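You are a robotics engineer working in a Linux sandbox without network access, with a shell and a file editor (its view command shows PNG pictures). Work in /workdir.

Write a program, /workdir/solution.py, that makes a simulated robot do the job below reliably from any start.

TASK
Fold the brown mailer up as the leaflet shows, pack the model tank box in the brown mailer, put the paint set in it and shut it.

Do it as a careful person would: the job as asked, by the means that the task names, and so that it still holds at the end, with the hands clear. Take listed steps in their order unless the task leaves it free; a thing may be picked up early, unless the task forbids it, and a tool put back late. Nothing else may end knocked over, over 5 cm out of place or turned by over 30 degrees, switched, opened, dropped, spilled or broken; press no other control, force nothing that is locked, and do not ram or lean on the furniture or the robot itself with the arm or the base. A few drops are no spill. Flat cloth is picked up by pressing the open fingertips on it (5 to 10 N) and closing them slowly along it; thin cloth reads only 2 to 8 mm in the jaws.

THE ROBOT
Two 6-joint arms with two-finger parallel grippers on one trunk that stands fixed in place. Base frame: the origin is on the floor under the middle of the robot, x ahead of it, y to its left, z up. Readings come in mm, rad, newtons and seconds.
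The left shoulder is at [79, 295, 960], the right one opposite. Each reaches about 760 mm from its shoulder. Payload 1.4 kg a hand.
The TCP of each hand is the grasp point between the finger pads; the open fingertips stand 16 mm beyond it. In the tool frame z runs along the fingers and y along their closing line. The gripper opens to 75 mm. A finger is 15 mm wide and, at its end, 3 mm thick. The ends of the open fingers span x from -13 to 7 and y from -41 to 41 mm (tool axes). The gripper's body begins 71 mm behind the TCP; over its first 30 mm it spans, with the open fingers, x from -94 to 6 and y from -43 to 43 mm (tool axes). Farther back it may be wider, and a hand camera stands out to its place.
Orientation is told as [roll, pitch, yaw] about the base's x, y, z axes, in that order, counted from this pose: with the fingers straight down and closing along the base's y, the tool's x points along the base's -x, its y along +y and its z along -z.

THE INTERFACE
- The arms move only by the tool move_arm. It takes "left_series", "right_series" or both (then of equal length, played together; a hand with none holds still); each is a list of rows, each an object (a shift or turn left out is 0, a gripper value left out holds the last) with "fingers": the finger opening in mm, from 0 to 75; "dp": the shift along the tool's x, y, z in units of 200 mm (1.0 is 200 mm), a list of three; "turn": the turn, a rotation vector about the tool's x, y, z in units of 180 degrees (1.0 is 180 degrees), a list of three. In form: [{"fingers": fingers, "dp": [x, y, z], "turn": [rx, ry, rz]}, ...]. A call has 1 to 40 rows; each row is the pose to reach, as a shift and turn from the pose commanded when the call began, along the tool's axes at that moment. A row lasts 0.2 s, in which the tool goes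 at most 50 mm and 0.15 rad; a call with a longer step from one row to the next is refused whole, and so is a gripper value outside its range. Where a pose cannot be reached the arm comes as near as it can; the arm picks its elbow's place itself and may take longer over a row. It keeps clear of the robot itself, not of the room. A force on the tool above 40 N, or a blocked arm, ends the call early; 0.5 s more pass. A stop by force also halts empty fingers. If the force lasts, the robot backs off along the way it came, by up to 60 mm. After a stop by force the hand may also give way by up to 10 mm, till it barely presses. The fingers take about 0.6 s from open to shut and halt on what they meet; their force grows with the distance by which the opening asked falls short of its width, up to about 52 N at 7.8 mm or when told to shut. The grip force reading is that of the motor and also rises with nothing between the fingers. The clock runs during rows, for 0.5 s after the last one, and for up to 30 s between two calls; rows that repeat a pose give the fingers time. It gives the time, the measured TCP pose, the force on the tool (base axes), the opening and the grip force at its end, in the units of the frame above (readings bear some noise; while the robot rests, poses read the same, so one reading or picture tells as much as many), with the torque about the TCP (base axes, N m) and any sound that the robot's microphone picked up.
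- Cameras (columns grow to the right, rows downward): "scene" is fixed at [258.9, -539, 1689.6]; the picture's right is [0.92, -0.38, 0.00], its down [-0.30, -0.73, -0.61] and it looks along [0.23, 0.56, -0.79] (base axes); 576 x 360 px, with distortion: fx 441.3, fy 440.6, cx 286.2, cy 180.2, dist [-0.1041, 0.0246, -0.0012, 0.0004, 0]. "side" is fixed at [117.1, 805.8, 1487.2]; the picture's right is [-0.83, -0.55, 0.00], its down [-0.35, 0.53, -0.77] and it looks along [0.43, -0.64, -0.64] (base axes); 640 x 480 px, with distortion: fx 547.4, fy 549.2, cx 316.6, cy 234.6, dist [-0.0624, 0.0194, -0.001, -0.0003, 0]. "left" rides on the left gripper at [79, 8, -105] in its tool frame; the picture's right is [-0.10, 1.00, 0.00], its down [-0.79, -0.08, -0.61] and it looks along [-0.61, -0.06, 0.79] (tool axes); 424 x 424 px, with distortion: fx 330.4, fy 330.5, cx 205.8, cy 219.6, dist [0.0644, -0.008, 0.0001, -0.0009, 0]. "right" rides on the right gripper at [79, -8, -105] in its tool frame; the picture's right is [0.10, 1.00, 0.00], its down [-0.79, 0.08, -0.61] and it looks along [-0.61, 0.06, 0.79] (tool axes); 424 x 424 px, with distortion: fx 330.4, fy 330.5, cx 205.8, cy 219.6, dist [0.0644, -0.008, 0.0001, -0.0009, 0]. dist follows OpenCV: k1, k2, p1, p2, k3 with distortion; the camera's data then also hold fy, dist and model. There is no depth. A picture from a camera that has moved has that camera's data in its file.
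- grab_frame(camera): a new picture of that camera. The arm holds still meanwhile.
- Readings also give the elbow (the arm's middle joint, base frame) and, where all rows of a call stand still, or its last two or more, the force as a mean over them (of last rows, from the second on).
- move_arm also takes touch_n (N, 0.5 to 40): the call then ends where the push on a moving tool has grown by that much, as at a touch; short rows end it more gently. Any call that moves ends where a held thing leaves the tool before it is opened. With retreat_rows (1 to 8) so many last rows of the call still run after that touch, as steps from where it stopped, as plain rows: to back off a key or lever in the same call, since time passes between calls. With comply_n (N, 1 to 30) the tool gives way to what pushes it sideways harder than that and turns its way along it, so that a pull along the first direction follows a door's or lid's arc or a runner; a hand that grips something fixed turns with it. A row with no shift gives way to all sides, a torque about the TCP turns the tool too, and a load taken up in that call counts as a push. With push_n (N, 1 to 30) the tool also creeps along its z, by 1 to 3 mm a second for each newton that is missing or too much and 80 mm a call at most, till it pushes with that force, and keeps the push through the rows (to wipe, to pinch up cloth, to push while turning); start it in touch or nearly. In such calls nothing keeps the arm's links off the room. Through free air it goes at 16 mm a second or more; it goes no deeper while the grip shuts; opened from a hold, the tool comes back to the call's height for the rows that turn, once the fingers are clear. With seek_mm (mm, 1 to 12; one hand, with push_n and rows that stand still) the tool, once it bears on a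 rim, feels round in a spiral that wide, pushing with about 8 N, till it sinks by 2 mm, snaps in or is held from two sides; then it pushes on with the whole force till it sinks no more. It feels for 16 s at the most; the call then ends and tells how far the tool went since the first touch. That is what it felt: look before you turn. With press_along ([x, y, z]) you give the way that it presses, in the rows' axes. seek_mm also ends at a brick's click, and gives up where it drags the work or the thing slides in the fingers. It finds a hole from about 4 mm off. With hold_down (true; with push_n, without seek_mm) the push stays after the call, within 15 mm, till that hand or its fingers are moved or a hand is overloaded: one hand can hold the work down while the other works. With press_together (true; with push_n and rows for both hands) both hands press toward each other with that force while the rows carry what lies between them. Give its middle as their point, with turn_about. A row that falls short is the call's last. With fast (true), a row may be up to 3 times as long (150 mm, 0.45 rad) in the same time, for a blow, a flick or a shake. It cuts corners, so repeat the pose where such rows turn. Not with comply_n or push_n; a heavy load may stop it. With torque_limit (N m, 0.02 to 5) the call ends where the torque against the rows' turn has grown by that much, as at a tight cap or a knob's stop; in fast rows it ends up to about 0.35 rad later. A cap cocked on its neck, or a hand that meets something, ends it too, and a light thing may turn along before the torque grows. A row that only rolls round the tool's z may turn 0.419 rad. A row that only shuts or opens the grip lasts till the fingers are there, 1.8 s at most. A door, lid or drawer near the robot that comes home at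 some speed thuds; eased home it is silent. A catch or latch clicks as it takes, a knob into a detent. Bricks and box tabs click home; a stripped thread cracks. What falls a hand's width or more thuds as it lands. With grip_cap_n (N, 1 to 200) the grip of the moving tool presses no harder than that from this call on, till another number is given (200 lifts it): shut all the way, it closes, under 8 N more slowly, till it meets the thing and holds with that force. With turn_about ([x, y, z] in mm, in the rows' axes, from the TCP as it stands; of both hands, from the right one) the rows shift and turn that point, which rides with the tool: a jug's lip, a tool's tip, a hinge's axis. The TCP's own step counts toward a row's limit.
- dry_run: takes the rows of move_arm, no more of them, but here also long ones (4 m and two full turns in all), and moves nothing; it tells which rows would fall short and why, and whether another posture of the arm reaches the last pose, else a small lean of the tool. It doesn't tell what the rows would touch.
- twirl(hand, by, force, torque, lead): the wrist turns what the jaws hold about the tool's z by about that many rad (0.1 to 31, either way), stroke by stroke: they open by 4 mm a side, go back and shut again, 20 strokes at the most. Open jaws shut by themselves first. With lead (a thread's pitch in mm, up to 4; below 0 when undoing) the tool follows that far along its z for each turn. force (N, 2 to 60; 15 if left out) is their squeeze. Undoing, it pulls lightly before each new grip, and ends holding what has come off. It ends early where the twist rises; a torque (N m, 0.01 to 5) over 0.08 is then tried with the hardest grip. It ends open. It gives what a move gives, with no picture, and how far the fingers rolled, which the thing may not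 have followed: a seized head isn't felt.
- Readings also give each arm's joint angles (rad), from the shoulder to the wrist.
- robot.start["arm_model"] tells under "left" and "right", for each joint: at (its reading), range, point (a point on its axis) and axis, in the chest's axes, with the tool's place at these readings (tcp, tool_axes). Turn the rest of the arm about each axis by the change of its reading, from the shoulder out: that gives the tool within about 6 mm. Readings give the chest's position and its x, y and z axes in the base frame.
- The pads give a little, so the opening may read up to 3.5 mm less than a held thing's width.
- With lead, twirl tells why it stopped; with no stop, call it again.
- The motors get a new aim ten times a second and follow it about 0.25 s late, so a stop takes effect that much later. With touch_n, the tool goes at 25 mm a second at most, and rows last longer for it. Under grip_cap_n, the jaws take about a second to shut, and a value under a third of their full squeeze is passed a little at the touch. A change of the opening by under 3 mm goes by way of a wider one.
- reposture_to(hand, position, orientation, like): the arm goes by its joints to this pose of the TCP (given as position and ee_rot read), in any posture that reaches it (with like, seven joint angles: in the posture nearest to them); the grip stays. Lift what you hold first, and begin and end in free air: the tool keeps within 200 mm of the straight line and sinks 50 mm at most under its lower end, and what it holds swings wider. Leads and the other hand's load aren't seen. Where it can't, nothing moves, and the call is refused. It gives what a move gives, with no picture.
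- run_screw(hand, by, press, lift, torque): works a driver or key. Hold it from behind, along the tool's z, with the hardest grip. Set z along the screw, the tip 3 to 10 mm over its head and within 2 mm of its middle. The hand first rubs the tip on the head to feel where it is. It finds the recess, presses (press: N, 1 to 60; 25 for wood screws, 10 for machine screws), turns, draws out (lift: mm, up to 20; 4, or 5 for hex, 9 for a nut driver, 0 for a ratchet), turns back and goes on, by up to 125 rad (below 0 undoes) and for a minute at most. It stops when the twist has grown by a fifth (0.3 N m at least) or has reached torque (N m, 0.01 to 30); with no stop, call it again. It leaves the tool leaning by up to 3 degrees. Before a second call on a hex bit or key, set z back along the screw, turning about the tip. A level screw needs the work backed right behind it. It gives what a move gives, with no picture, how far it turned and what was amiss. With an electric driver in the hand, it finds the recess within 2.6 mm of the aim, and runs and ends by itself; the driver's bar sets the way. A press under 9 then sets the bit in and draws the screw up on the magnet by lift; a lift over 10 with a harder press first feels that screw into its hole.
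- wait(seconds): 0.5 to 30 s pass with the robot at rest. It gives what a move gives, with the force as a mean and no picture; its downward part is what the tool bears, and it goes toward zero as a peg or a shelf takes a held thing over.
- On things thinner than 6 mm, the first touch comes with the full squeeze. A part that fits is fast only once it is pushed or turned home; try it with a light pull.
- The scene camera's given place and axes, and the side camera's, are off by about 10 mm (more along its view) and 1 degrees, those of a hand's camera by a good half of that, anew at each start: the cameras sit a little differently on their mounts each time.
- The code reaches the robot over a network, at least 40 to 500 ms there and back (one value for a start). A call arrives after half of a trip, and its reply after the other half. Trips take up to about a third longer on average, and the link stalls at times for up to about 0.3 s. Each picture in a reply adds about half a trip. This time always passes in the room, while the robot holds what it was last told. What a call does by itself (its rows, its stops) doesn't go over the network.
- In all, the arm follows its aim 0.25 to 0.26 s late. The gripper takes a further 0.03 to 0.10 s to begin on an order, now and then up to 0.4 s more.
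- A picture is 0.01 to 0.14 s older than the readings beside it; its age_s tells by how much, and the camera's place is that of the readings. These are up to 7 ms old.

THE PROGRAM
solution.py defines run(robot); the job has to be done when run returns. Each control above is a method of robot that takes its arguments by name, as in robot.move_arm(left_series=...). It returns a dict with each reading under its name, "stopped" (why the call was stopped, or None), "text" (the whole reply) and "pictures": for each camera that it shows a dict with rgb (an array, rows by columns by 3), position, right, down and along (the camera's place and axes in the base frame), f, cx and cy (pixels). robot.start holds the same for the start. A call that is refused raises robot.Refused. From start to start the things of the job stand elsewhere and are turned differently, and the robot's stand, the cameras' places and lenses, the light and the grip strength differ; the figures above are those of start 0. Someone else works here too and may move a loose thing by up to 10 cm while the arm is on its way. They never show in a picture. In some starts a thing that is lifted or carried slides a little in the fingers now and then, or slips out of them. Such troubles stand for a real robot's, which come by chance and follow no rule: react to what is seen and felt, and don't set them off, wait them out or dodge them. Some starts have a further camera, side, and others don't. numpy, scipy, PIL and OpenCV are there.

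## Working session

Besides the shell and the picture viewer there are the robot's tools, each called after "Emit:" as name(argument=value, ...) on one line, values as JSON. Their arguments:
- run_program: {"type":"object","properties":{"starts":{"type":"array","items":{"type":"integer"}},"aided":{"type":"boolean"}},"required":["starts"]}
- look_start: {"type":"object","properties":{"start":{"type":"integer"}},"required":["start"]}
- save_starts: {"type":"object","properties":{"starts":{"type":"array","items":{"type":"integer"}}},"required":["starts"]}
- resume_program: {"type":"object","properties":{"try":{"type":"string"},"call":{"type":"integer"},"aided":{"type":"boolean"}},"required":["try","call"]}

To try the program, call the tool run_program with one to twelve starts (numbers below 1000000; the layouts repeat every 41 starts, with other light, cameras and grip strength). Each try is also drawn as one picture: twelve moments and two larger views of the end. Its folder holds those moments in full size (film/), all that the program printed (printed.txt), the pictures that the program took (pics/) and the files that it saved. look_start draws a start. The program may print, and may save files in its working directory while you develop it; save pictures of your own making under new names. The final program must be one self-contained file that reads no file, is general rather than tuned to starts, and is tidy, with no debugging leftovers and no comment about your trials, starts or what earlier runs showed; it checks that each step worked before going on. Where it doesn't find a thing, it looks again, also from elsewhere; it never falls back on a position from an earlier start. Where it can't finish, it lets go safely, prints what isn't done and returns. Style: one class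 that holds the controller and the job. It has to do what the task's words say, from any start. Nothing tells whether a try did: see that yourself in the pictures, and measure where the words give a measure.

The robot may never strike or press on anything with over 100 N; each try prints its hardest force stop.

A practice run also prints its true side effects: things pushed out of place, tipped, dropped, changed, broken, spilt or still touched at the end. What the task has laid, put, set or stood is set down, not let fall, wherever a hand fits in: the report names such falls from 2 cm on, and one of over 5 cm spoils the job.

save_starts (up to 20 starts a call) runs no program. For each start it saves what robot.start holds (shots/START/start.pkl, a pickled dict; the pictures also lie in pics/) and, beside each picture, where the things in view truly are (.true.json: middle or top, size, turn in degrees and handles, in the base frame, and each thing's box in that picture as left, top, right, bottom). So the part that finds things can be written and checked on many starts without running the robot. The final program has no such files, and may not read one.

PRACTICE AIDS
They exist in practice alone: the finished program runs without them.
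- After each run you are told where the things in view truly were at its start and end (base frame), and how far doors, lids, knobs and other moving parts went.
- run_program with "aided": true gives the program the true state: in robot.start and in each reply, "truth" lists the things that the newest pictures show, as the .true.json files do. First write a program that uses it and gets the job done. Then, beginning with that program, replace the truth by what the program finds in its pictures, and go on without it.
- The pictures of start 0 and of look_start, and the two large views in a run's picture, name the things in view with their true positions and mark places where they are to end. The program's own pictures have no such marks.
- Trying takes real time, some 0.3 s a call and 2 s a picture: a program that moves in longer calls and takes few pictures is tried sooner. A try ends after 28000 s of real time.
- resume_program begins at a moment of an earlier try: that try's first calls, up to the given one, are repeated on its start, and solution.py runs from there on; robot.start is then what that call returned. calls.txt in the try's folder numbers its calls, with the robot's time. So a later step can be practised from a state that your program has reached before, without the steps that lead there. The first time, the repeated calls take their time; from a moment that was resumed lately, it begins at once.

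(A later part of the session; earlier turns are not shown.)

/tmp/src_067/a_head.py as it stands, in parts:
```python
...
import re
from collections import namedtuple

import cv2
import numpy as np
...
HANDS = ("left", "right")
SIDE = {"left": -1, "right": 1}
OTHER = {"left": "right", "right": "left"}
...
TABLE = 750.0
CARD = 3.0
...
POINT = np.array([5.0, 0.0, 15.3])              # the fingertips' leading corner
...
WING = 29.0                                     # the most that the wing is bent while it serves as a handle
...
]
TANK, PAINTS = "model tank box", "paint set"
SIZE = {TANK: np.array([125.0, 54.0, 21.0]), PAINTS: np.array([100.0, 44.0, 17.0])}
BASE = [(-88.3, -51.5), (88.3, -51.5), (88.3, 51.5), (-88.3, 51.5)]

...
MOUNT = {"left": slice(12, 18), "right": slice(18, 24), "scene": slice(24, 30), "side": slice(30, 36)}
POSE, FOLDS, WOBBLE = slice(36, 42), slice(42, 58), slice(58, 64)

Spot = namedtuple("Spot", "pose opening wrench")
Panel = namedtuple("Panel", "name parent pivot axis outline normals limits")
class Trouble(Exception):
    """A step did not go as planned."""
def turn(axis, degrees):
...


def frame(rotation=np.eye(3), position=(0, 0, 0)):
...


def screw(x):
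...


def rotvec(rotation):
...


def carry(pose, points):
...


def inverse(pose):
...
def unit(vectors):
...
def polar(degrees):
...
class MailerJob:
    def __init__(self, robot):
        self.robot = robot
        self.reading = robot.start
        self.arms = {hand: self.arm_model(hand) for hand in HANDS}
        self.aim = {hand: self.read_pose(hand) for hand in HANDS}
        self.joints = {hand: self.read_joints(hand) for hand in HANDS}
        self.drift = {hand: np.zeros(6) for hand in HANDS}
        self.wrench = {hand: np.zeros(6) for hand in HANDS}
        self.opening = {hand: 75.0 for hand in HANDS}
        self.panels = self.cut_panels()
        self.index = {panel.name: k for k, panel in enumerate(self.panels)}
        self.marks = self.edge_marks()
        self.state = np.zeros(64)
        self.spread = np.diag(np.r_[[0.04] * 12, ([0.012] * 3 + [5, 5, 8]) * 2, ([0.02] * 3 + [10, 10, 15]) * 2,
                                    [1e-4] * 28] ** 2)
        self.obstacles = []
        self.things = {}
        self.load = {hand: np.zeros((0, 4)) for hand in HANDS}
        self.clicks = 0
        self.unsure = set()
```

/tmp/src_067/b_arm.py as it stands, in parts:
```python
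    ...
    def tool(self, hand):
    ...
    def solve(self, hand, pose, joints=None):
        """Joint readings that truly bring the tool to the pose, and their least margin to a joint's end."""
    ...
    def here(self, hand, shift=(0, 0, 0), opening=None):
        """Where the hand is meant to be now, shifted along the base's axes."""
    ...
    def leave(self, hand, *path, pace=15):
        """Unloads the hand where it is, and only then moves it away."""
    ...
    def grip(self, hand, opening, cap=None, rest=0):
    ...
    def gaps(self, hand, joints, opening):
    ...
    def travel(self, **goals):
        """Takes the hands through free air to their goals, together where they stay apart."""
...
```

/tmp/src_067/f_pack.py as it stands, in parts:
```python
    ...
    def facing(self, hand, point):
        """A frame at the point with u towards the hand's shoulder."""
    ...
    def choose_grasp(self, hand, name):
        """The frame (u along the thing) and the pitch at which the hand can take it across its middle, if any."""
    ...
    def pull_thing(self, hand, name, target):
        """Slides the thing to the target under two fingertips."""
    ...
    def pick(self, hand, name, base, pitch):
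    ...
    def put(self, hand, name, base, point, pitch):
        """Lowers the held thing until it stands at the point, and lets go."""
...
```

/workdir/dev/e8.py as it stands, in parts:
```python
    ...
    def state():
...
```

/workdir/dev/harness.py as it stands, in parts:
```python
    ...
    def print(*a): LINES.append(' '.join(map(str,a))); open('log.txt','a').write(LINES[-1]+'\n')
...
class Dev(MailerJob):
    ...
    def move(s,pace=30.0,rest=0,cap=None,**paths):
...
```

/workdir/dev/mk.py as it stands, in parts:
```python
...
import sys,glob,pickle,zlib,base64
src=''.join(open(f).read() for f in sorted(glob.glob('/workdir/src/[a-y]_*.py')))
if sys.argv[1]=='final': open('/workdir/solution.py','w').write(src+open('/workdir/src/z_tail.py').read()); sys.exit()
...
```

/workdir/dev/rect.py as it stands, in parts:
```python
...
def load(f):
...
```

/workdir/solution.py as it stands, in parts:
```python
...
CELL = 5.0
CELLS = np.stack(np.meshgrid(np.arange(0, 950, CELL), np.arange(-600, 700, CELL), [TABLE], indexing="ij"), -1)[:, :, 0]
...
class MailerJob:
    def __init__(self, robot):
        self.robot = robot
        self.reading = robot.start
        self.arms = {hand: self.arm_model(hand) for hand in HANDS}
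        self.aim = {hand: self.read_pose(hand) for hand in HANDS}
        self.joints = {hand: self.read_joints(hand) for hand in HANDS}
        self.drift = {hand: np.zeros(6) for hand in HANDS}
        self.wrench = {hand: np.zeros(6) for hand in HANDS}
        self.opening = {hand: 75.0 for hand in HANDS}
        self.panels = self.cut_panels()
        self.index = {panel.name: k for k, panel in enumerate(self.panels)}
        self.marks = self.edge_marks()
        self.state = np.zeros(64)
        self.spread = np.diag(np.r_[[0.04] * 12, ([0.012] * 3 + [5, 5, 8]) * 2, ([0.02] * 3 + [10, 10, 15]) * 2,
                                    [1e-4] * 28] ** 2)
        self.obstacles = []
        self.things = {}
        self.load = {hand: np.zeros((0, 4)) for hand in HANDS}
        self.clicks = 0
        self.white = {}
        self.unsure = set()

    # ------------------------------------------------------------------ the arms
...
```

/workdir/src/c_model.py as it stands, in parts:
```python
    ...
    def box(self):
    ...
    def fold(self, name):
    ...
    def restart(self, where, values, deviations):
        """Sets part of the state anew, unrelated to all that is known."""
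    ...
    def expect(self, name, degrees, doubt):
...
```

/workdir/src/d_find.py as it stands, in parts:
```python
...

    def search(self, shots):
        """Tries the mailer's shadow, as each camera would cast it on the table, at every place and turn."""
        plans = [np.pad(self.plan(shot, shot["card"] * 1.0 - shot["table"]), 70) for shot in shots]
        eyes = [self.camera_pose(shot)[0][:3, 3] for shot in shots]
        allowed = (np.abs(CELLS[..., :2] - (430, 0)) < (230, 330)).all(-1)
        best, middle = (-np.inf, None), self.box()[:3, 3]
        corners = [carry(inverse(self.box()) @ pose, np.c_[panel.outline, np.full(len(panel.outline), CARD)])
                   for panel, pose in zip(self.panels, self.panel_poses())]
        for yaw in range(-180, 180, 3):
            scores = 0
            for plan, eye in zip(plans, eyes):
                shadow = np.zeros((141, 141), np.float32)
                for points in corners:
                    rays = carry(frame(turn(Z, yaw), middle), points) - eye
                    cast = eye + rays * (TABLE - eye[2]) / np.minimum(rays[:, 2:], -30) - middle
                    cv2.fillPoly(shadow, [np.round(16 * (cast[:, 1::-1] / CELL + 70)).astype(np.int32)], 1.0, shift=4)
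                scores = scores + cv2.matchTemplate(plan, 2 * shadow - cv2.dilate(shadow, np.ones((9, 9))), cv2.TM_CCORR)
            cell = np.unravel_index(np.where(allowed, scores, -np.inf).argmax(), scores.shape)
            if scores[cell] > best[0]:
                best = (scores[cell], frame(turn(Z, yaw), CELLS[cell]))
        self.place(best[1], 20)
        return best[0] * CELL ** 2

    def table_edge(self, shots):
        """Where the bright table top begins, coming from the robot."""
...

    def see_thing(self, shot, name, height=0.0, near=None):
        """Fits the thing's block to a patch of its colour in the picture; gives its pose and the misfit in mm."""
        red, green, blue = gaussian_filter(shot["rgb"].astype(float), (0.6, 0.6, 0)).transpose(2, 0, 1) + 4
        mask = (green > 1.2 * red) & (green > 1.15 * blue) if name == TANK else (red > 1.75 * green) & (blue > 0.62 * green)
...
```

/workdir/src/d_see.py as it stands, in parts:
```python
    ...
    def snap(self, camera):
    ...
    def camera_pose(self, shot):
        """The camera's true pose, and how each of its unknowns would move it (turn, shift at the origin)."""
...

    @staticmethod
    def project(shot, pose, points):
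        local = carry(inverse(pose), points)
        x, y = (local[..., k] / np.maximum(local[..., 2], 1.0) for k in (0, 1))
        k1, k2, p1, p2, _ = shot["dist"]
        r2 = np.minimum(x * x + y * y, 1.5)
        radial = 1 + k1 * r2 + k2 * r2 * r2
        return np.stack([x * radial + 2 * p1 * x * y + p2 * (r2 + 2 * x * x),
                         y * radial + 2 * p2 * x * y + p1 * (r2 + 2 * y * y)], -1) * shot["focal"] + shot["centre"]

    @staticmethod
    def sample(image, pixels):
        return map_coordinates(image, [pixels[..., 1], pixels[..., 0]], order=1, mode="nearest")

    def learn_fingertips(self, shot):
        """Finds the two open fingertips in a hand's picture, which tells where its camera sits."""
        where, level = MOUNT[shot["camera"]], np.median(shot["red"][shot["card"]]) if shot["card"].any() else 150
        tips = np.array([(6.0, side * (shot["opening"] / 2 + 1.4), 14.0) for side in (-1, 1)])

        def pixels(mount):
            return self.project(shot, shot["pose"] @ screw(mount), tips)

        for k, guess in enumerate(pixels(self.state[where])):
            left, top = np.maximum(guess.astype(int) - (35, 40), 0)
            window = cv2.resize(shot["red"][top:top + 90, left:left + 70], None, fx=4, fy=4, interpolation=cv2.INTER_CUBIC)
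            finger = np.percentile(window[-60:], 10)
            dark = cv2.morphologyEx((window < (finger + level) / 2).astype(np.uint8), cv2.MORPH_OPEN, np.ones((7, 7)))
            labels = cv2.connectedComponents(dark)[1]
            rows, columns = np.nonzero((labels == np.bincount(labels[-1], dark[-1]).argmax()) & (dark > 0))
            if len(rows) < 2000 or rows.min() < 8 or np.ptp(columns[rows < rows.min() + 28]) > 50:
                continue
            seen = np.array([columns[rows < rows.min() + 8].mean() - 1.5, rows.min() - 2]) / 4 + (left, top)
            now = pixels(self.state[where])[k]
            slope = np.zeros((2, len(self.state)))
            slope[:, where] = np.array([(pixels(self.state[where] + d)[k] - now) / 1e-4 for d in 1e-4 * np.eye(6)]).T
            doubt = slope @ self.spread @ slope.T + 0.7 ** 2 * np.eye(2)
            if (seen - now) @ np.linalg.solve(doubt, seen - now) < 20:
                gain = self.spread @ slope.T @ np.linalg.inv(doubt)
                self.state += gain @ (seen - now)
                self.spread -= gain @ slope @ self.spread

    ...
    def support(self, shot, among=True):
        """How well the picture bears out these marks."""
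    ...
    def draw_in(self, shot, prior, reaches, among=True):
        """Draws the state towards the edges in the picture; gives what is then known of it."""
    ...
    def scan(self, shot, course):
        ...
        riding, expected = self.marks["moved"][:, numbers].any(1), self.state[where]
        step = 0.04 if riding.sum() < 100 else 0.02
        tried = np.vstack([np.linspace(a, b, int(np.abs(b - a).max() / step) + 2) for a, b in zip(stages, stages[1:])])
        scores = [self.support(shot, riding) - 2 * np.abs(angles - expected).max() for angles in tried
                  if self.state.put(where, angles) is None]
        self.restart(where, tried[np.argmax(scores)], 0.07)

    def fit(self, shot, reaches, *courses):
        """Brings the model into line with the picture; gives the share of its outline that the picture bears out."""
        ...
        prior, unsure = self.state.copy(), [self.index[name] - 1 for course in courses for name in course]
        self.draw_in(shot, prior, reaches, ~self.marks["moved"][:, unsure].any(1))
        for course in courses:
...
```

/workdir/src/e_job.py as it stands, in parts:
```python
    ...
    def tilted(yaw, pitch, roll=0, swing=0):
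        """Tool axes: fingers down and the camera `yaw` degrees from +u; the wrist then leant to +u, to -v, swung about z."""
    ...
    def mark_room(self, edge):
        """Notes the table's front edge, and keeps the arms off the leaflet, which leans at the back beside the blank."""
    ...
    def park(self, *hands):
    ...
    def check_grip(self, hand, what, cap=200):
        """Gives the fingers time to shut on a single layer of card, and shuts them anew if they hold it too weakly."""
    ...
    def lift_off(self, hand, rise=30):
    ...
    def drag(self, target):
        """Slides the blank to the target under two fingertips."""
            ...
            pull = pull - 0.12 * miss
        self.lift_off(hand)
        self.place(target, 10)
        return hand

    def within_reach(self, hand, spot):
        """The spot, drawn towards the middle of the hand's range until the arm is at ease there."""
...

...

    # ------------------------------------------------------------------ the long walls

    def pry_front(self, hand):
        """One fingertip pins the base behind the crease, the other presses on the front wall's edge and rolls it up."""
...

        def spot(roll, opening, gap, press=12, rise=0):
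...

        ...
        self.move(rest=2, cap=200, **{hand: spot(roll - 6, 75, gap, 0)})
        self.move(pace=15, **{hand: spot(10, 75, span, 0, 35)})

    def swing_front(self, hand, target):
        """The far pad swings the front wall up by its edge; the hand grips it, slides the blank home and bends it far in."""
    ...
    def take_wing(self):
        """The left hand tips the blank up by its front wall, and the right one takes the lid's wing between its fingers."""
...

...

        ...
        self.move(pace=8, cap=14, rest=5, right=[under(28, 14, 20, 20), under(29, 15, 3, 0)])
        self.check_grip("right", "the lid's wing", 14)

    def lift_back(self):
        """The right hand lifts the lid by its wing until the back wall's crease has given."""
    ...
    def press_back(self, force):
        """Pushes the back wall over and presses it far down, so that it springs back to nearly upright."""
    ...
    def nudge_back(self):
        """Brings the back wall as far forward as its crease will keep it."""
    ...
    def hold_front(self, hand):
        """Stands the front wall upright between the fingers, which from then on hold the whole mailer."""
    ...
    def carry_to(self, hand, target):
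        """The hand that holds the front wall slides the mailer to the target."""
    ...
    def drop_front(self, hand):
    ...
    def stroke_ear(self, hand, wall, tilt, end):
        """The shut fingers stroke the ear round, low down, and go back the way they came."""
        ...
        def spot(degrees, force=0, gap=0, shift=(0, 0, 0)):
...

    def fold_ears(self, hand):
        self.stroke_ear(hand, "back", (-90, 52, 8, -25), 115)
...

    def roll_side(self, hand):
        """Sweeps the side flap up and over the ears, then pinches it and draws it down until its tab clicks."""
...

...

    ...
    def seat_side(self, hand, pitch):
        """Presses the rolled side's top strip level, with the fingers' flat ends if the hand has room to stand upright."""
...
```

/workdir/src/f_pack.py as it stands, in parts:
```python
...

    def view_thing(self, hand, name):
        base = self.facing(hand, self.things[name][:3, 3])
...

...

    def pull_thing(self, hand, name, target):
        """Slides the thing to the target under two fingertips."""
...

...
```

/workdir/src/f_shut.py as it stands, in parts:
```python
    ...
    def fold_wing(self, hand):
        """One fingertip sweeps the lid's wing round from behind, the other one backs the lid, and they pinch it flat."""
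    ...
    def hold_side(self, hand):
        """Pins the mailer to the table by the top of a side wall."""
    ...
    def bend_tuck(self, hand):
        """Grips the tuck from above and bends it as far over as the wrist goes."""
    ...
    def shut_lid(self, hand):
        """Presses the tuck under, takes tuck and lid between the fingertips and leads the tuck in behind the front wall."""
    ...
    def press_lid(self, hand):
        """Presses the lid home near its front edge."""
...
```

```bash
cd /workdir; python - <<'E'
import re
def edit(p,*pairs):
    p='/workdir/src/'+p; s=open(p).read()
    for a,b in pairs:
        assert a in s,(p,a); s=s.replace(a,b)
    open(p,'w').write(s)
def cut(p,a,b,new=''):
    p='/workdir/src/'+p; s=open(p).read(); i=s.index(a); j=s.index(b,i) if b else len(s); open(p,'w').write(s[:i]+new+s[j:])
edit('a_head.py',
("TANK, PAINTS =",'''# The angles that the folds may pass through; a side's three creases spring back together.
COURSES = {"front": {"front": (0, 100)}, "back": {"back": (0, 100)}, "lid": {"lid": (-25, 50)}, "tuck": {"tuck": (-15, 125)},
           "closure": {"lid": (-15, 55, 62, 93), "tuck": (56, 57, 115, 88)}}
for _hand in HANDS:
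    COURSES.update({f"{_hand} {name}": {f"{_hand} {name}": (-40, 115)} for name in ("front ear", "back ear", "wing")})
    COURSES[f"{_hand} side"] = {f"{_hand} outer": (0, 47, 90), f"{_hand} top": (0, 37, 82), f"{_hand} inner": (0, 66, 98)}

TANK, PAINTS ='''),
("BASE = [","PACKER = {TANK: \"left\", PAINTS: \"right\"}\nBASE = ["),
("POSE, FOLDS, WOBBLE = slice(36, 42), slice(42, 58), slice(58, 64)\n","POSE, FOLDS, WOBBLE = slice(36, 42), slice(42, 58), slice(58, 64)\nUNCALIBRATED = np.r_[[0.04] * 12, ([0.012] * 3 + [5, 5, 8]) * 2, ([0.02] * 3 + [10, 10, 15]) * 2, [1e-4] * 28]\n"),
('''        self.spread = np.diag(np.r_[[0.04] * 12, ([0.012] * 3 + [5, 5, 8]) * 2, ([0.02] * 3 + [10, 10, 15]) * 2,
                                    [1e-4] * 28] ** 2)
''','''        self.spread = np.diag(UNCALIBRATED ** 2)
        self.cameras = [camera for camera in ("scene", "side") if camera in robot.start["pictures"]]
        self.edge, self.lane = 0.0, 0.0
'''))
edit('d_see.py',
('''        scores = [self.support(shot, riding) - 2 * np.abs(angles - expected).max() for angles in tried
                  if self.state.put(where, angles) is None]
''','''        scores = []
        for angles in tried:
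            self.state[where] = angles
            scores.append(self.support(shot, riding) - 2 * np.abs(angles - expected).max())
'''),
("    def fit(self, shot, reaches, *courses):","    def fit(self, shot, reaches, courses=(), start=None):"),
("        self.draw_in(shot, prior, reaches, ~self","        if start is not None:\n            self.state[POSE] += (0, 0, rotvec(start[:3, :3] @ self.box()[:3, :3].T)[2], *(start - self.box())[:3, 3])\n        self.draw_in(shot, prior, reaches, ~self"),
("        step = 0.04 if riding.sum() < 100 else 0.02\n","        step = 0.04 if riding.sum() < 100 else 0.025\n"))
edit('d_find.py',
('''    def search(self, shots):
        """Tries the mailer's shadow, as each camera would cast it on the table, at every place and turn."""''','''    def search(self, shots, within=None):
        """Tries the mailer's shadow, as each camera would cast it on the table, at every place and turn, or near ones only."""'''),
('''        allowed = (np.abs(CELLS[..., :2] - (430, 0)) < (230, 330)).all(-1)
        best, middle = (-np.inf, None), self.box()[:3, 3]
''','''        best, middle = (-np.inf, None), self.box()[:3, 3]
        allowed = (np.abs(CELLS - middle) < within if within else np.abs(CELLS - (430, 0, TABLE)) < (230, 330, 1)).all(-1)
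'''),
("        for yaw in range(-180, 180, 3):","        for yaw in np.degrees(self.state[POSE][2]) + (np.arange(-15, 16, 3) if within else np.arange(-180, 180, 3)):"),
("        self.place(best[1], 20)\n        return best[0] * CELL ** 2\n","        return best[1]\n"))
cut('d_find.py',"    def see_thing",None,'''    @staticmethod
    def coloured(shot, name):
        red, green, blue = shot["colour"].transpose(2, 0, 1) + 6
        if name == TANK:
            return (green > 1.08 * red) & (green > 1.1 * blue)
        return (red > 1.4 * green) & (red - blue < 1.2 * (red - green))

    def fit_block(self, shot, name, start, free, ways):
        """Moves the thing's block, in the free directions, until it spans its colour's patch; gives its pose and misfit."""
        camera, size = self.camera_pose(shot)[0], SIZE[name]
        block = np.array([(u, v, z) for u in (-0.5, 0.5) for v in (-0.5, 0.5) for z in (0, 1)]) * size
        around = [(*(0.85 * size[0] * np.array(polar(a))), size[2] / 2) for a in range(0, 360, 30)]
        window = cv2.fillPoly(np.zeros(shot["red"].shape, np.uint8),
                              [self.project(shot, camera, carry(start, around)).astype(np.int32)], 1)
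        _, labels, stats, _ = cv2.connectedComponentsWithStats(window * self.coloured(shot, name))
        areas = stats[:, cv2.CC_STAT_AREA] * (np.arange(len(stats)) > 0)
        if areas.max() < 20:
            return start, np.inf
        ways = np.array(polar(np.array(ways)))
        extent = (np.argwhere(areas[labels] > 0.03 * areas.max())[:, ::-1] @ ways).max(0)

        def pose(x):
            return start @ screw(x[:-1] @ np.diag([0.02] * 3 + [1] * 3)[free])

        def misfit(x):
            spans = (self.project(shot, camera, carry(pose(x), block)) @ ways).max(0)
            return np.r_[spans + x[-1] - extent, 3 * x[-1], 0.03 * x[:-1]]

        found = least_squares(misfit, np.zeros(len(free) + 1), loss="soft_l1")
        scale = np.linalg.norm(start[:3, 3] - camera[:3, 3]) / shot["focal"][0]
        return pose(found.x), scale * np.sqrt(np.mean(found.fun[:len(extent)] ** 2))

    def see_thing(self, shot, name, height=0.0):
        """The thing's pose, if it lies flat at that height, and the misfit in mm, which is infinite if it is not in view."""
        size = SIZE[name]
        plan = self.plan(shot, self.coloured(shot, name), height + size[2])
        plan *= (np.abs(CELLS[..., :2] - (self.edge + 270, self.lane + 110)) < (290, 500)).all(-1)
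        share = cv2.GaussianBlur(plan, (0, 0), 35 / CELL)
        if share.max() < 0.04:
            return None, np.inf
        guess = CELLS[np.unravel_index(share.argmax(), share.shape)] + height * Z
        return min((self.fit_block(shot, name, frame(turn(Z, yaw), guess), [2, 3, 4], range(0, 360, 10))
                    for yaw in (0, 45, 90, 135)), key=lambda found: found[1])
''')
cut('e_job.py',"    def within_reach","    # ------------------------------------------------------------------ the long walls")
cut('e_job.py',"    def fold_ears","    def roll_side")
edit('e_job.py',
("        self.move(pace=15, **{hand: spot(10, 75, span, 0, 35)})\n","        self.move(pace=15, **{hand: spot(10, 75, span, 0, 35)})\n        self.expect(\"front\", self.fold(\"front\") + 6, 5)\n"),
("        self.check_grip(\"right\", \"the lid's wing\", 14)\n","        self.check_grip(\"right\", \"the lid's wing\", 14)\n        self.expect(\"right wing\", WING, 8)\n"),
("        self.lift_off(hand)\n        self.place(target, 10)\n        return hand\n","        self.lift_off(hand)\n        self.place(target, 10)\n        return hand\n"))
open('/workdir/src/e_look.py','w').write('''
    # ------------------------------------------------------------------ looking

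    def within_reach(self, hand, spot):
        """The spot, drawn towards the middle of the hand's range until the arm is at ease there."""
        way = np.array([350, -SIDE[hand] * 170, max(880, spot.pose[2, 3])]) - spot.pose[:3, 3]
        for part in np.linspace(0, 1, 9):
            nearer = spot._replace(pose=frame(position=part * way) @ spot.pose)
            joints, margin = self.solve(hand, nearer.pose)
            if margin > 0.15 and self.gaps(hand, joints, spot.opening)[1:3].min() > 30:
                break
        return nearer

    def fit_or_keep(self, shot, *how, **more):
        """Fits the model to the picture, but leaves it as it was unless the picture bears the result out."""
        kept = self.state.copy(), self.spread.copy()
        if self.fit(shot, *how, **more) > 0.38:
            return True
        self.state, self.spread = kept
        return False

    def check(self, shot, *folds):
        """Measures the mailer anew; the named folds may have gone anywhere, the others may have crept."""
        self.place(self.box(), 8)
        for panel in self.panels[1:]:
            if not panel.name.endswith(("top", "inner")):
                self.expect(panel.name, self.fold(panel.name), 1 + 3 * (abs(self.fold(panel.name)) > 5))
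        courses = [COURSES[name] for name in folds]
        return (self.fit_or_keep(shot, (30, 18, 10, 6), courses)
                or self.fit_or_keep(shot, (18, 10, 6), courses, self.search([shot], 70)))

    def look(self, hand, *folds, high=False):
        """Measures the mailer from the hand's side; if it is not there, searches the table and looks again."""
        shots = []
        for lofty in (high, True, high):
            if shots:
                self.place(self.search(shots + [self.snap(camera) for camera in self.cameras]), 20)
            point, tilt = ((165, -40, 225), (0, 33, 10)) if lofty else ((120, -20, 110), (0, 10, 10))
            self.travel(**{hand: self.within_reach(hand, self.spot(self.side(hand), point, self.tilted(*tilt), 75))})
            shots.append(self.snap(hand))
            if self.check(shots[-1], *folds):
                return shots[-1]
        raise Trouble("the mailer is not to be seen")

    def calibrate(self):
        """Each hand looks at the flat blank from several postures, which gives its joint zeros and its camera's mount."""
        base = frame(turn(Z, -90), np.clip(self.box()[:3, 3], (340, -60, TABLE), (440, 80, TABLE)))
        views = [((110, 0, 120), 0, 10, 15), ((95, -10, 90), -80, 15, 15), ((110, 20, 80), 0, 35, -25),
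                 ((110, 0, 90), -45, 5, 35), ((100, 30, 110), 30, 30, 25)]
        shots = []
        for n, (point, *angles) in enumerate(views):
            self.travel(**{hand: self.within_reach(hand, self.spot(self.side(hand, base), point, self.tilted(*angles), 75))
                           for hand in HANDS})
            for hand in HANDS:
                shot = self.snap(hand)
                self.learn_fingertips(shot)
                if (n > 1 and self.fit_or_keep(shot, (20, 12, 6))
                        or self.fit_or_keep(shot, (25, 15, 8, 5), start=self.search([shot], 100 if n == 0 else 45))):
                    shots.append(shot)
        if min(sum(shot["camera"] == hand for shot in shots) for hand in HANDS) < 4:
            raise Trouble("the hands' cameras do not agree on the blank")
        return shots

    def view(self, hand, point):
        base = self.facing(hand, point)
        self.travel(**{hand: self.within_reach(hand, self.spot(base, (110, 0, 110), self.tilted(0, 15), 75))})
        return self.snap(hand)

    def likely_places(self, name):
        """Where to look for the thing: where it was last seen, where the fixed cameras see it, and all over the table."""
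        if name in self.things:
            yield self.things[name][:3, 3]
        for camera in self.cameras:
            pose = self.see_thing(self.snap(camera), name)[0]
            if pose is not None:
                yield pose[:3, 3]
        for ahead, aside in ((150, 280), (380, 200), (150, 60), (400, 0)):
            yield np.array([self.edge + ahead, self.lane - SIDE[PACKER[name]] * aside, TABLE])

    def find_thing(self, name):
        """Measures the thing on the table from close by."""
        for place in self.likely_places(name):
            for _ in range(2):
                pose, misfit = self.see_thing(self.view(PACKER[name], place), name)
                if pose is None:
                    break
                self.things[name] = pose
                if misfit < 2.5 and np.linalg.norm(pose[:3, 3] - place) < 60:
                    return
                place = pose[:3, 3]
        raise Trouble(f"the {name} is not to be seen")
''')
cut('f_pack.py',"    def view_thing","    def pull_thing",'''    def choose_grasp(self, hand, name, shift=(0, 0, 0), ease=0.0):
        """The frame (u along the thing) and the pitch at which the hand can take it across its middle, if any."""
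        pose, options = self.things.pop(name), []
        for pitch in (20, 30, 10, 40):
            for flip in (0, 180):
                base = self.side(hand, frame(position=shift) @ pose @ frame(turn(Z, flip)))
                found = [self.solve(hand, self.spot(base, z * Z, self.tilted(0, pitch), 75, POINT).pose) for z in (4, 50)]
                clear = min(self.gaps(hand, joints, 75)[1:].min() for joints, _ in found)
                options.append((min(min(margin for _, margin in found) - 0.15, (clear - 4) / 60, 0.2), base, pitch))
        self.things[name] = pose
        score, base, pitch = max(options, key=lambda option: option[0])
        return (base, pitch) if score > ease else None

''')
open('/workdir/src/g_steps.py','w').write('''
    # ------------------------------------------------------------------ the job, step by step

    def survey(self):
        """Finds the blank, the table and the two things, and calibrates the hands and cameras."""
        self.restart(slice(None), 0, UNCALIBRATED)
        self.place(frame(position=(400, 0, TABLE)), 100)
        self.park(*HANDS)
        fixed = [self.snap(camera) for camera in self.cameras]
        shots = fixed + [self.snap(hand) for hand in HANDS]
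        self.place(self.search(shots), 30)
        self.mark_room(self.table_edge(shots) - 20)
        shots += self.calibrate()
        self.restart(slice(0, 24), self.state[:24], 1e-5)
        for shot in fixed:
            self.fit_or_keep(shot, (10, 6), start=self.search([shot], 70))
        self.restart(slice(24, 36), self.state[24:36], 1e-5)
        self.mark_room(self.table_edge(shots))
        for name in SIZE:
            pose, misfit = min((self.see_thing(shot, name) for shot in shots), key=lambda found: found[1])
            if misfit < 6:
                self.things[name] = pose
        self.park(*HANDS)

    def resting_place(self, name):
        """Where the thing is out of the way of the folding."""
        if name == TANK:
            return np.array([max(self.edge + 130, 320), self.lane + 385, TABLE])
        ahead, aside = self.things[name][:2, 3]
        return np.array([max(ahead, self.site(0, 358, 60)[0, 3] + 275), min(aside, self.lane - 185), TABLE])

    def in_the_way(self, name):
        """Whether the thing lies where the fingers work, or where the blank will sweep as it is turned."""
        zones = [(14, 225, 55), (14, -225, 55), (140, -185, 55)] + [(-20, -45, 280)] * (abs(self.spin_left()) > 50)
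        place = self.things[name][:2, 3] - self.site(0, 358, 60)[:2, 3]
        return any(np.linalg.norm(place - zone[:2]) < zone[2] + np.hypot(*SIZE[name][:2]) / 2 for zone in zones)

    def make_room(self):
        for name, hand in PACKER.items():
            if name in self.things and not self.in_the_way(name):
                continue
            self.find_thing(name)
            for _ in range(3):
                target = self.resting_place(name)
                if self.in_the_way(name) and np.linalg.norm(target - self.things[name][:3, 3]) > 20:
                    self.pull_thing(hand, name, target)
                    self.find_thing(name)
            self.park(hand)

    def spin_left(self):
        return np.degrees(rotvec(self.site(-90, 388, 60)[:3, :3] @ self.box()[:3, :3].T))[2]

    def lay_out(self):
        """Brings the blank to where both hands reach it, with its lid away from the robot."""
        site = self.site(-90, 388, 60)
        for _ in range(7):
            spin = self.spin_left()
            if abs(spin) < 5 and np.linalg.norm(self.box()[:3, 3] - site[:3, 3]) < 15:
                return
            target = site
            if abs(spin) > 50:
                aside = np.array([max(335, self.edge + 65), self.lane - 45, TABLE])
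                there = np.linalg.norm(self.box()[:3, 3] - aside) < 50
                target = frame(turn(Z, there * np.clip(spin, -55, 55)) @ self.box()[:3, :3], aside)
            hand = self.drag(target)
            self.look(hand)
            self.park(hand)
        raise Trouble("the blank does not come round")

    def raise_front(self):
        if self.fold("front") > 45:
            return
        hand = "right" if self.lane < 0 else "left"
        for _ in range(7):
            if self.fold("front") > 17:
                break
            self.pry_front(hand)
            if not self.check(self.snap(hand), "front"):
                self.look(hand, "front")
        else:
            raise Trouble("the front wall does not stay up")
        self.look(hand, "front")
        self.swing_front(hand, self.site(-100 if hand == "right" else -92, 358, 60))
        self.look(hand, "front")
        self.park(*HANDS)
        if self.fold("front") < 45:
            raise Trouble("the front wall fell back")

    def bring(self, holder, target):
        """The holder takes the mailer to the target by its front wall and keeps hold of it."""
        self.hold_front(holder)
        self.carry_to(holder, target)
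        self.look(OTHER[holder])

    def raise_back(self):
        if self.fold("back") < 20:
            self.bring("left", self.site(-100, 358, 60))
            self.take_wing()
            self.drop_front("left")
            self.look("left")
            self.lift_back()
            self.look("right", "back", "lid")
            if self.fold("back") < 20:
                raise Trouble("the back wall fell back")
        for force in (22, 24.5, 27):
            if self.fold("back") < 82.5:
                self.press_back(force)
                self.look("right", "back", "lid")
        if self.fold("back") < 72:
            raise Trouble("the back wall does not stay up")

    def fold_ear(self, hand, wall):
        name = f"{hand} {wall} ear"
        for _ in range(4):
            if self.fold(name) > 74:
                return
            if wall == "front":
                self.stroke_ear(hand, wall, (0, 45, 2, 0), 170)
            elif self.fold(name) < 35:
                self.stroke_ear(hand, wall, (-90, 52, 8, -25), 115)
            else:
                self.stroke_ear(hand, wall, (12, 46, 24, -6), 170)
            self.look(hand, name, *["back"] * (hand == "right"))
        if self.fold(name) <= 74:
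            raise Trouble(f"the {name} does not stay in")

    def close_side(self, hand):
        holder, side = OTHER[hand], hand + " side"
        if hand not in self.latched or self.fold(hand + " outer") < 78:
            self.latched.discard(hand)
            self.bring(holder, self.site(-90, 372, 65))
            if self.fold(hand + " outer") < 25:
                self.fold_ear(hand, "back")
                self.fold_ear(hand, "front")
            for _ in range(3):
                if hand == "right":
                    self.nudge_back()
                    self.look(hand, "back")
                clicks = self.clicks
                self.roll_side(hand)
                self.look(hand, side)
                if self.clicks == clicks and self.fold(hand + " outer") > 78:
                    self.seat_side(hand, 25)
                    self.look(hand, side)
                if self.clicks > clicks and self.fold(hand + " outer") > 78:
                    self.latched.add(hand)
                    break
            else:
                raise Trouble(f"the {side} does not latch")
            self.drop_front(holder)
        self.park(holder)
        self.seat_side(hand, 3)
        self.look(hand, side)
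        if self.fold(hand + " outer") < 78:
            raise Trouble(f"the {side} sprang open")

    def lies_inside(self, name, height):
        """Looks into the mailer from above."""
        hand = PACKER[name]
        self.travel(**{hand: self.within_reach(hand, self.spot(self.side(hand), (25, -15, 150), self.tilted(0, 3, 8), 75))})
        pose, misfit = self.see_thing(self.snap(hand), name, height)
        return misfit < 6 and (np.abs(carry(inverse(self.box()), pose[:3, 3])[:2]) < (35, 28)).all()

    def pack(self, name, height):
        hand = PACKER[name]
        self.park(OTHER[hand])
        if name in self.taken and self.lies_inside(name, height):
            return
        self.hold_front(hand)
        self.carry_to(hand, self.side(hand, self.facing(hand, self.site(0, 385, 110)[:3, 3])) @ frame(turn(Z, SIDE[hand] * 8)))
        self.drop_front(hand)
        self.look(hand)
        for _ in range(4):
            self.find_thing(name)
            grasp = self.choose_grasp(hand, name)
            if grasp:
                break
            place = self.things[name][:3, 3]
            way = (self.resting_place(name) if name == TANK else (440, min(place[1], self.lane - 175), TABLE)) - place
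            part = next((part for part in (0.4, 0.6, 0.8) if self.choose_grasp(hand, name, part * way, 0.15)), 1.0)
            self.pull_thing(hand, name, place + part * way)
        else:
            raise Trouble(f"the {name} cannot be taken where it lies")
        self.taken.add(name)
        self.pick(hand, name, *grasp)
        self.put(hand, name, self.side(hand), np.array([0, 1, height]), grasp[1])
        self.look(hand)
        if not self.lies_inside(name, height):
            raise Trouble(f"the {name} does not lie in the mailer")

    def close_wing(self, hand):
        holder, name = OTHER[hand], hand + " wing"
        self.park(hand)
        self.bring(holder, self.site(-90 - 8 * SIDE[hand], 378, 65))
        for _ in range(4):
            self.look(hand, "lid", name, high=True)
            if self.fold(name) > 84:
                break
            self.fold_wing(hand)
        else:
            raise Trouble(f"the {name} does not stay in")
        self.drop_front(holder)
        self.look(hand)

    def shut(self):
        if self.fold("lid") < 58:
            self.hold_side("left")
            for _ in range(3):
                self.look("right", "lid", "tuck", high=True)
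                if self.fold("tuck") > 42:
                    break
                self.bend_tuck("right")
            else:
                raise Trouble("the tuck does not stay bent")
            self.shut_lid("right")
            self.look("right", "closure", "tuck", high=True)
        for _ in range(3):
            if self.fold("lid") < 58:
                raise Trouble("the tuck did not go in")
            self.press_lid("right")
            self.look("right", "closure", high=True)
            if self.fold("lid") > 86:
                return
        raise Trouble("the lid does not stay down")

    def let_go(self):
        """Sets down what is carried, opens the fingers and takes the hands up and away."""
        for hand in HANDS:
            try:
                if len(self.load[hand]):
                    self.put_back(hand)
                self.leave(hand)
                self.grip(hand, min(75, max(self.opening[hand], self.reading[hand + "_opening"] + 22)), cap=200, rest=2)
                away = 40 * unit((self.arms[hand]["points"][0] - self.tool(hand)[:3, 3]) * (1, 1, 0))
                if self.tool(hand)[2, 3] < TABLE + 190:
                    self.move(pace=15, **{hand: [self.here(hand, 45 * Z), self.here(hand, 90 * Z + away)]})
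            except Trouble as trouble:
                print(f"While letting go: {trouble}")
        for hand in HANDS:
            try:
                self.park(hand)
            except Trouble as trouble:
                print(f"While letting go: {trouble}")

    def attempt(self, title, step, hand, folds):
        """Runs a step; after trouble it lets go, looks at the folds that the step touches, and tries again."""
        for tried in range(4):
            try:
                if tried and hand:
                    self.look(hand, *folds, high=self.fold("lid") > 30 or "tuck" in folds)
                    self.park(hand)
                step()
                return True
            except (Trouble, self.robot.Refused) as trouble:
                print(f"Could not {title} yet: {trouble}")
                self.let_go()
        return False

    def run(self):
        steps = [("find the mailer", self.survey, None, []),
                 ("make room", self.make_room, None, []),
                 ("lay the blank out", self.lay_out, "left", []),
                 ("raise the front wall", self.raise_front, "right", ["front"]),
                 ("raise the back wall", self.raise_back, "right", ["front", "back", "lid", "right wing"])]
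        steps += [(f"close the {hand} side", partial(self.close_side, hand), hand,
                   [f"{hand} side"] + ["front", "back"] * (hand == "right") + [f"{hand} back ear", f"{hand} front ear"])
                  for hand in ("right", "left")]
        steps += [(f"pack the {name}", partial(self.pack, name, height), PACKER[name], [])
                  for name, height in ((TANK, CARD), (PAINTS, CARD + SIZE[TANK][2]))]
        steps += [(f"fold the {hand} wing", partial(self.close_wing, hand), hand, []) for hand in HANDS]
        steps += [("shut the lid", self.shut, "right", ["closure", "tuck"])]
        for k, step in enumerate(steps):
            if not self.attempt(*step):
                print("Not done: " + "; ".join(title for title, *_ in steps[k:]) + ".")
                return
        self.let_go()
        print("The mailer is folded, packed and shut.")
''')
edit('a_head.py',("from collections import namedtuple\n","from collections import namedtuple\nfrom functools import partial\n"),("        self.white = {}\n","        self.white = {}\n        self.latched, self.taken = set(), set()\n"))
E
python - <<'E'
import pickle,glob,cv2,numpy as np
for d in sorted(glob.glob('/workdir/runs/066*'))[:1]:
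    L,am=pickle.load(open(d+'/log.pkl','rb'))
    S=[l for l in L if any(w in l['where'] for w in('pack','view_thing','pick','put'))]
    print(d,[(l['n'],l['camera'],l['where'][-3:]) for l in S])
    ims=[l['shot']['rgb'][...,::-1] for l in S if l['camera']!='scene'][:8]; ims+=[ims[0]*0]*(8-len(ims))
    cv2.imwrite('/tmp/m.png',np.vstack([np.hstack(ims[:4]),np.hstack(ims[4:])]))
E
```

```text
/workdir/runs/066_start44 []Traceback (most recent call last):
  File "<stdin>", line 6, in <module>
IndexError: list index out of range
```

View /tmp/m.png

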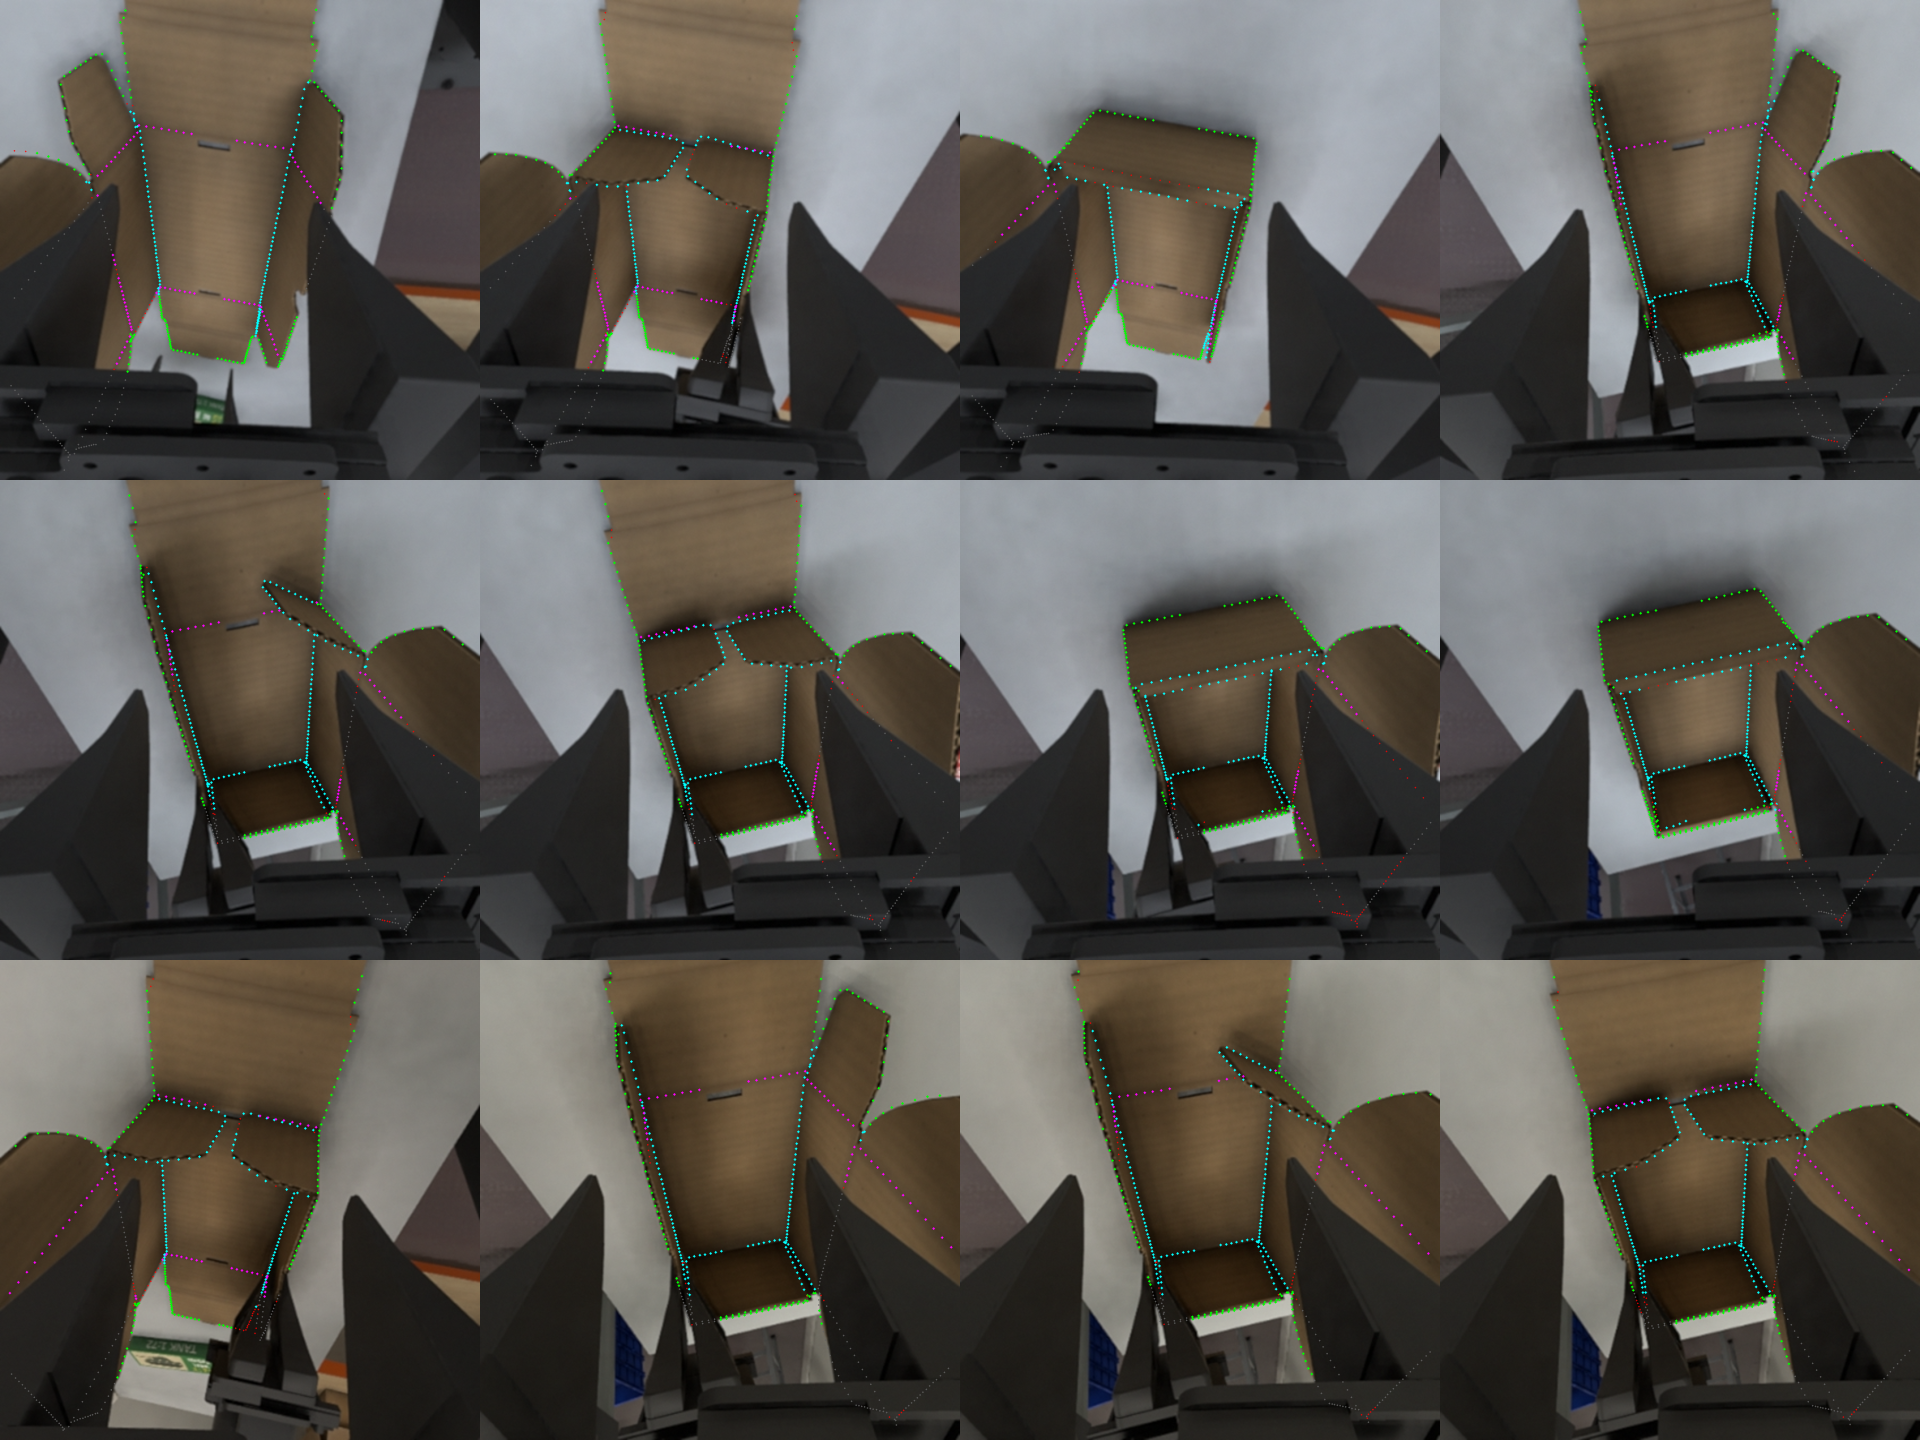

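```bash
cd /workdir; python - <<'E'
import pickle,glob,cv2,numpy as np
for d in sorted(glob.glob('/workdir/runs/066*')):
    L,am=pickle.load(open(d+'/log.pkl','rb'))
    S=[l for l in L if any(w in l['where'] for w in('pack','view_thing','pick','put')) and l['camera']!='scene']
    if not S: continue
    print(d,[(l['n'],l['where'][-2][:5]) for l in S])
    ims=[cv2.resize(l['shot']['rgb'][...,::-1],(300,300)) for l in S][:10]; ims+=[ims[0]*0]*(10-len(ims))
    cv2.imwrite('/tmp/m.png',np.vstack([np.hstack(ims[:5]),np.hstack(ims[5:])]))
E
```

```text
/workdir/runs/066_start53 [(270, 'look'), (272, '_thin'), (290, 'look'), (308, 'look'), (310, '_thin'), (326, 'look')]
```

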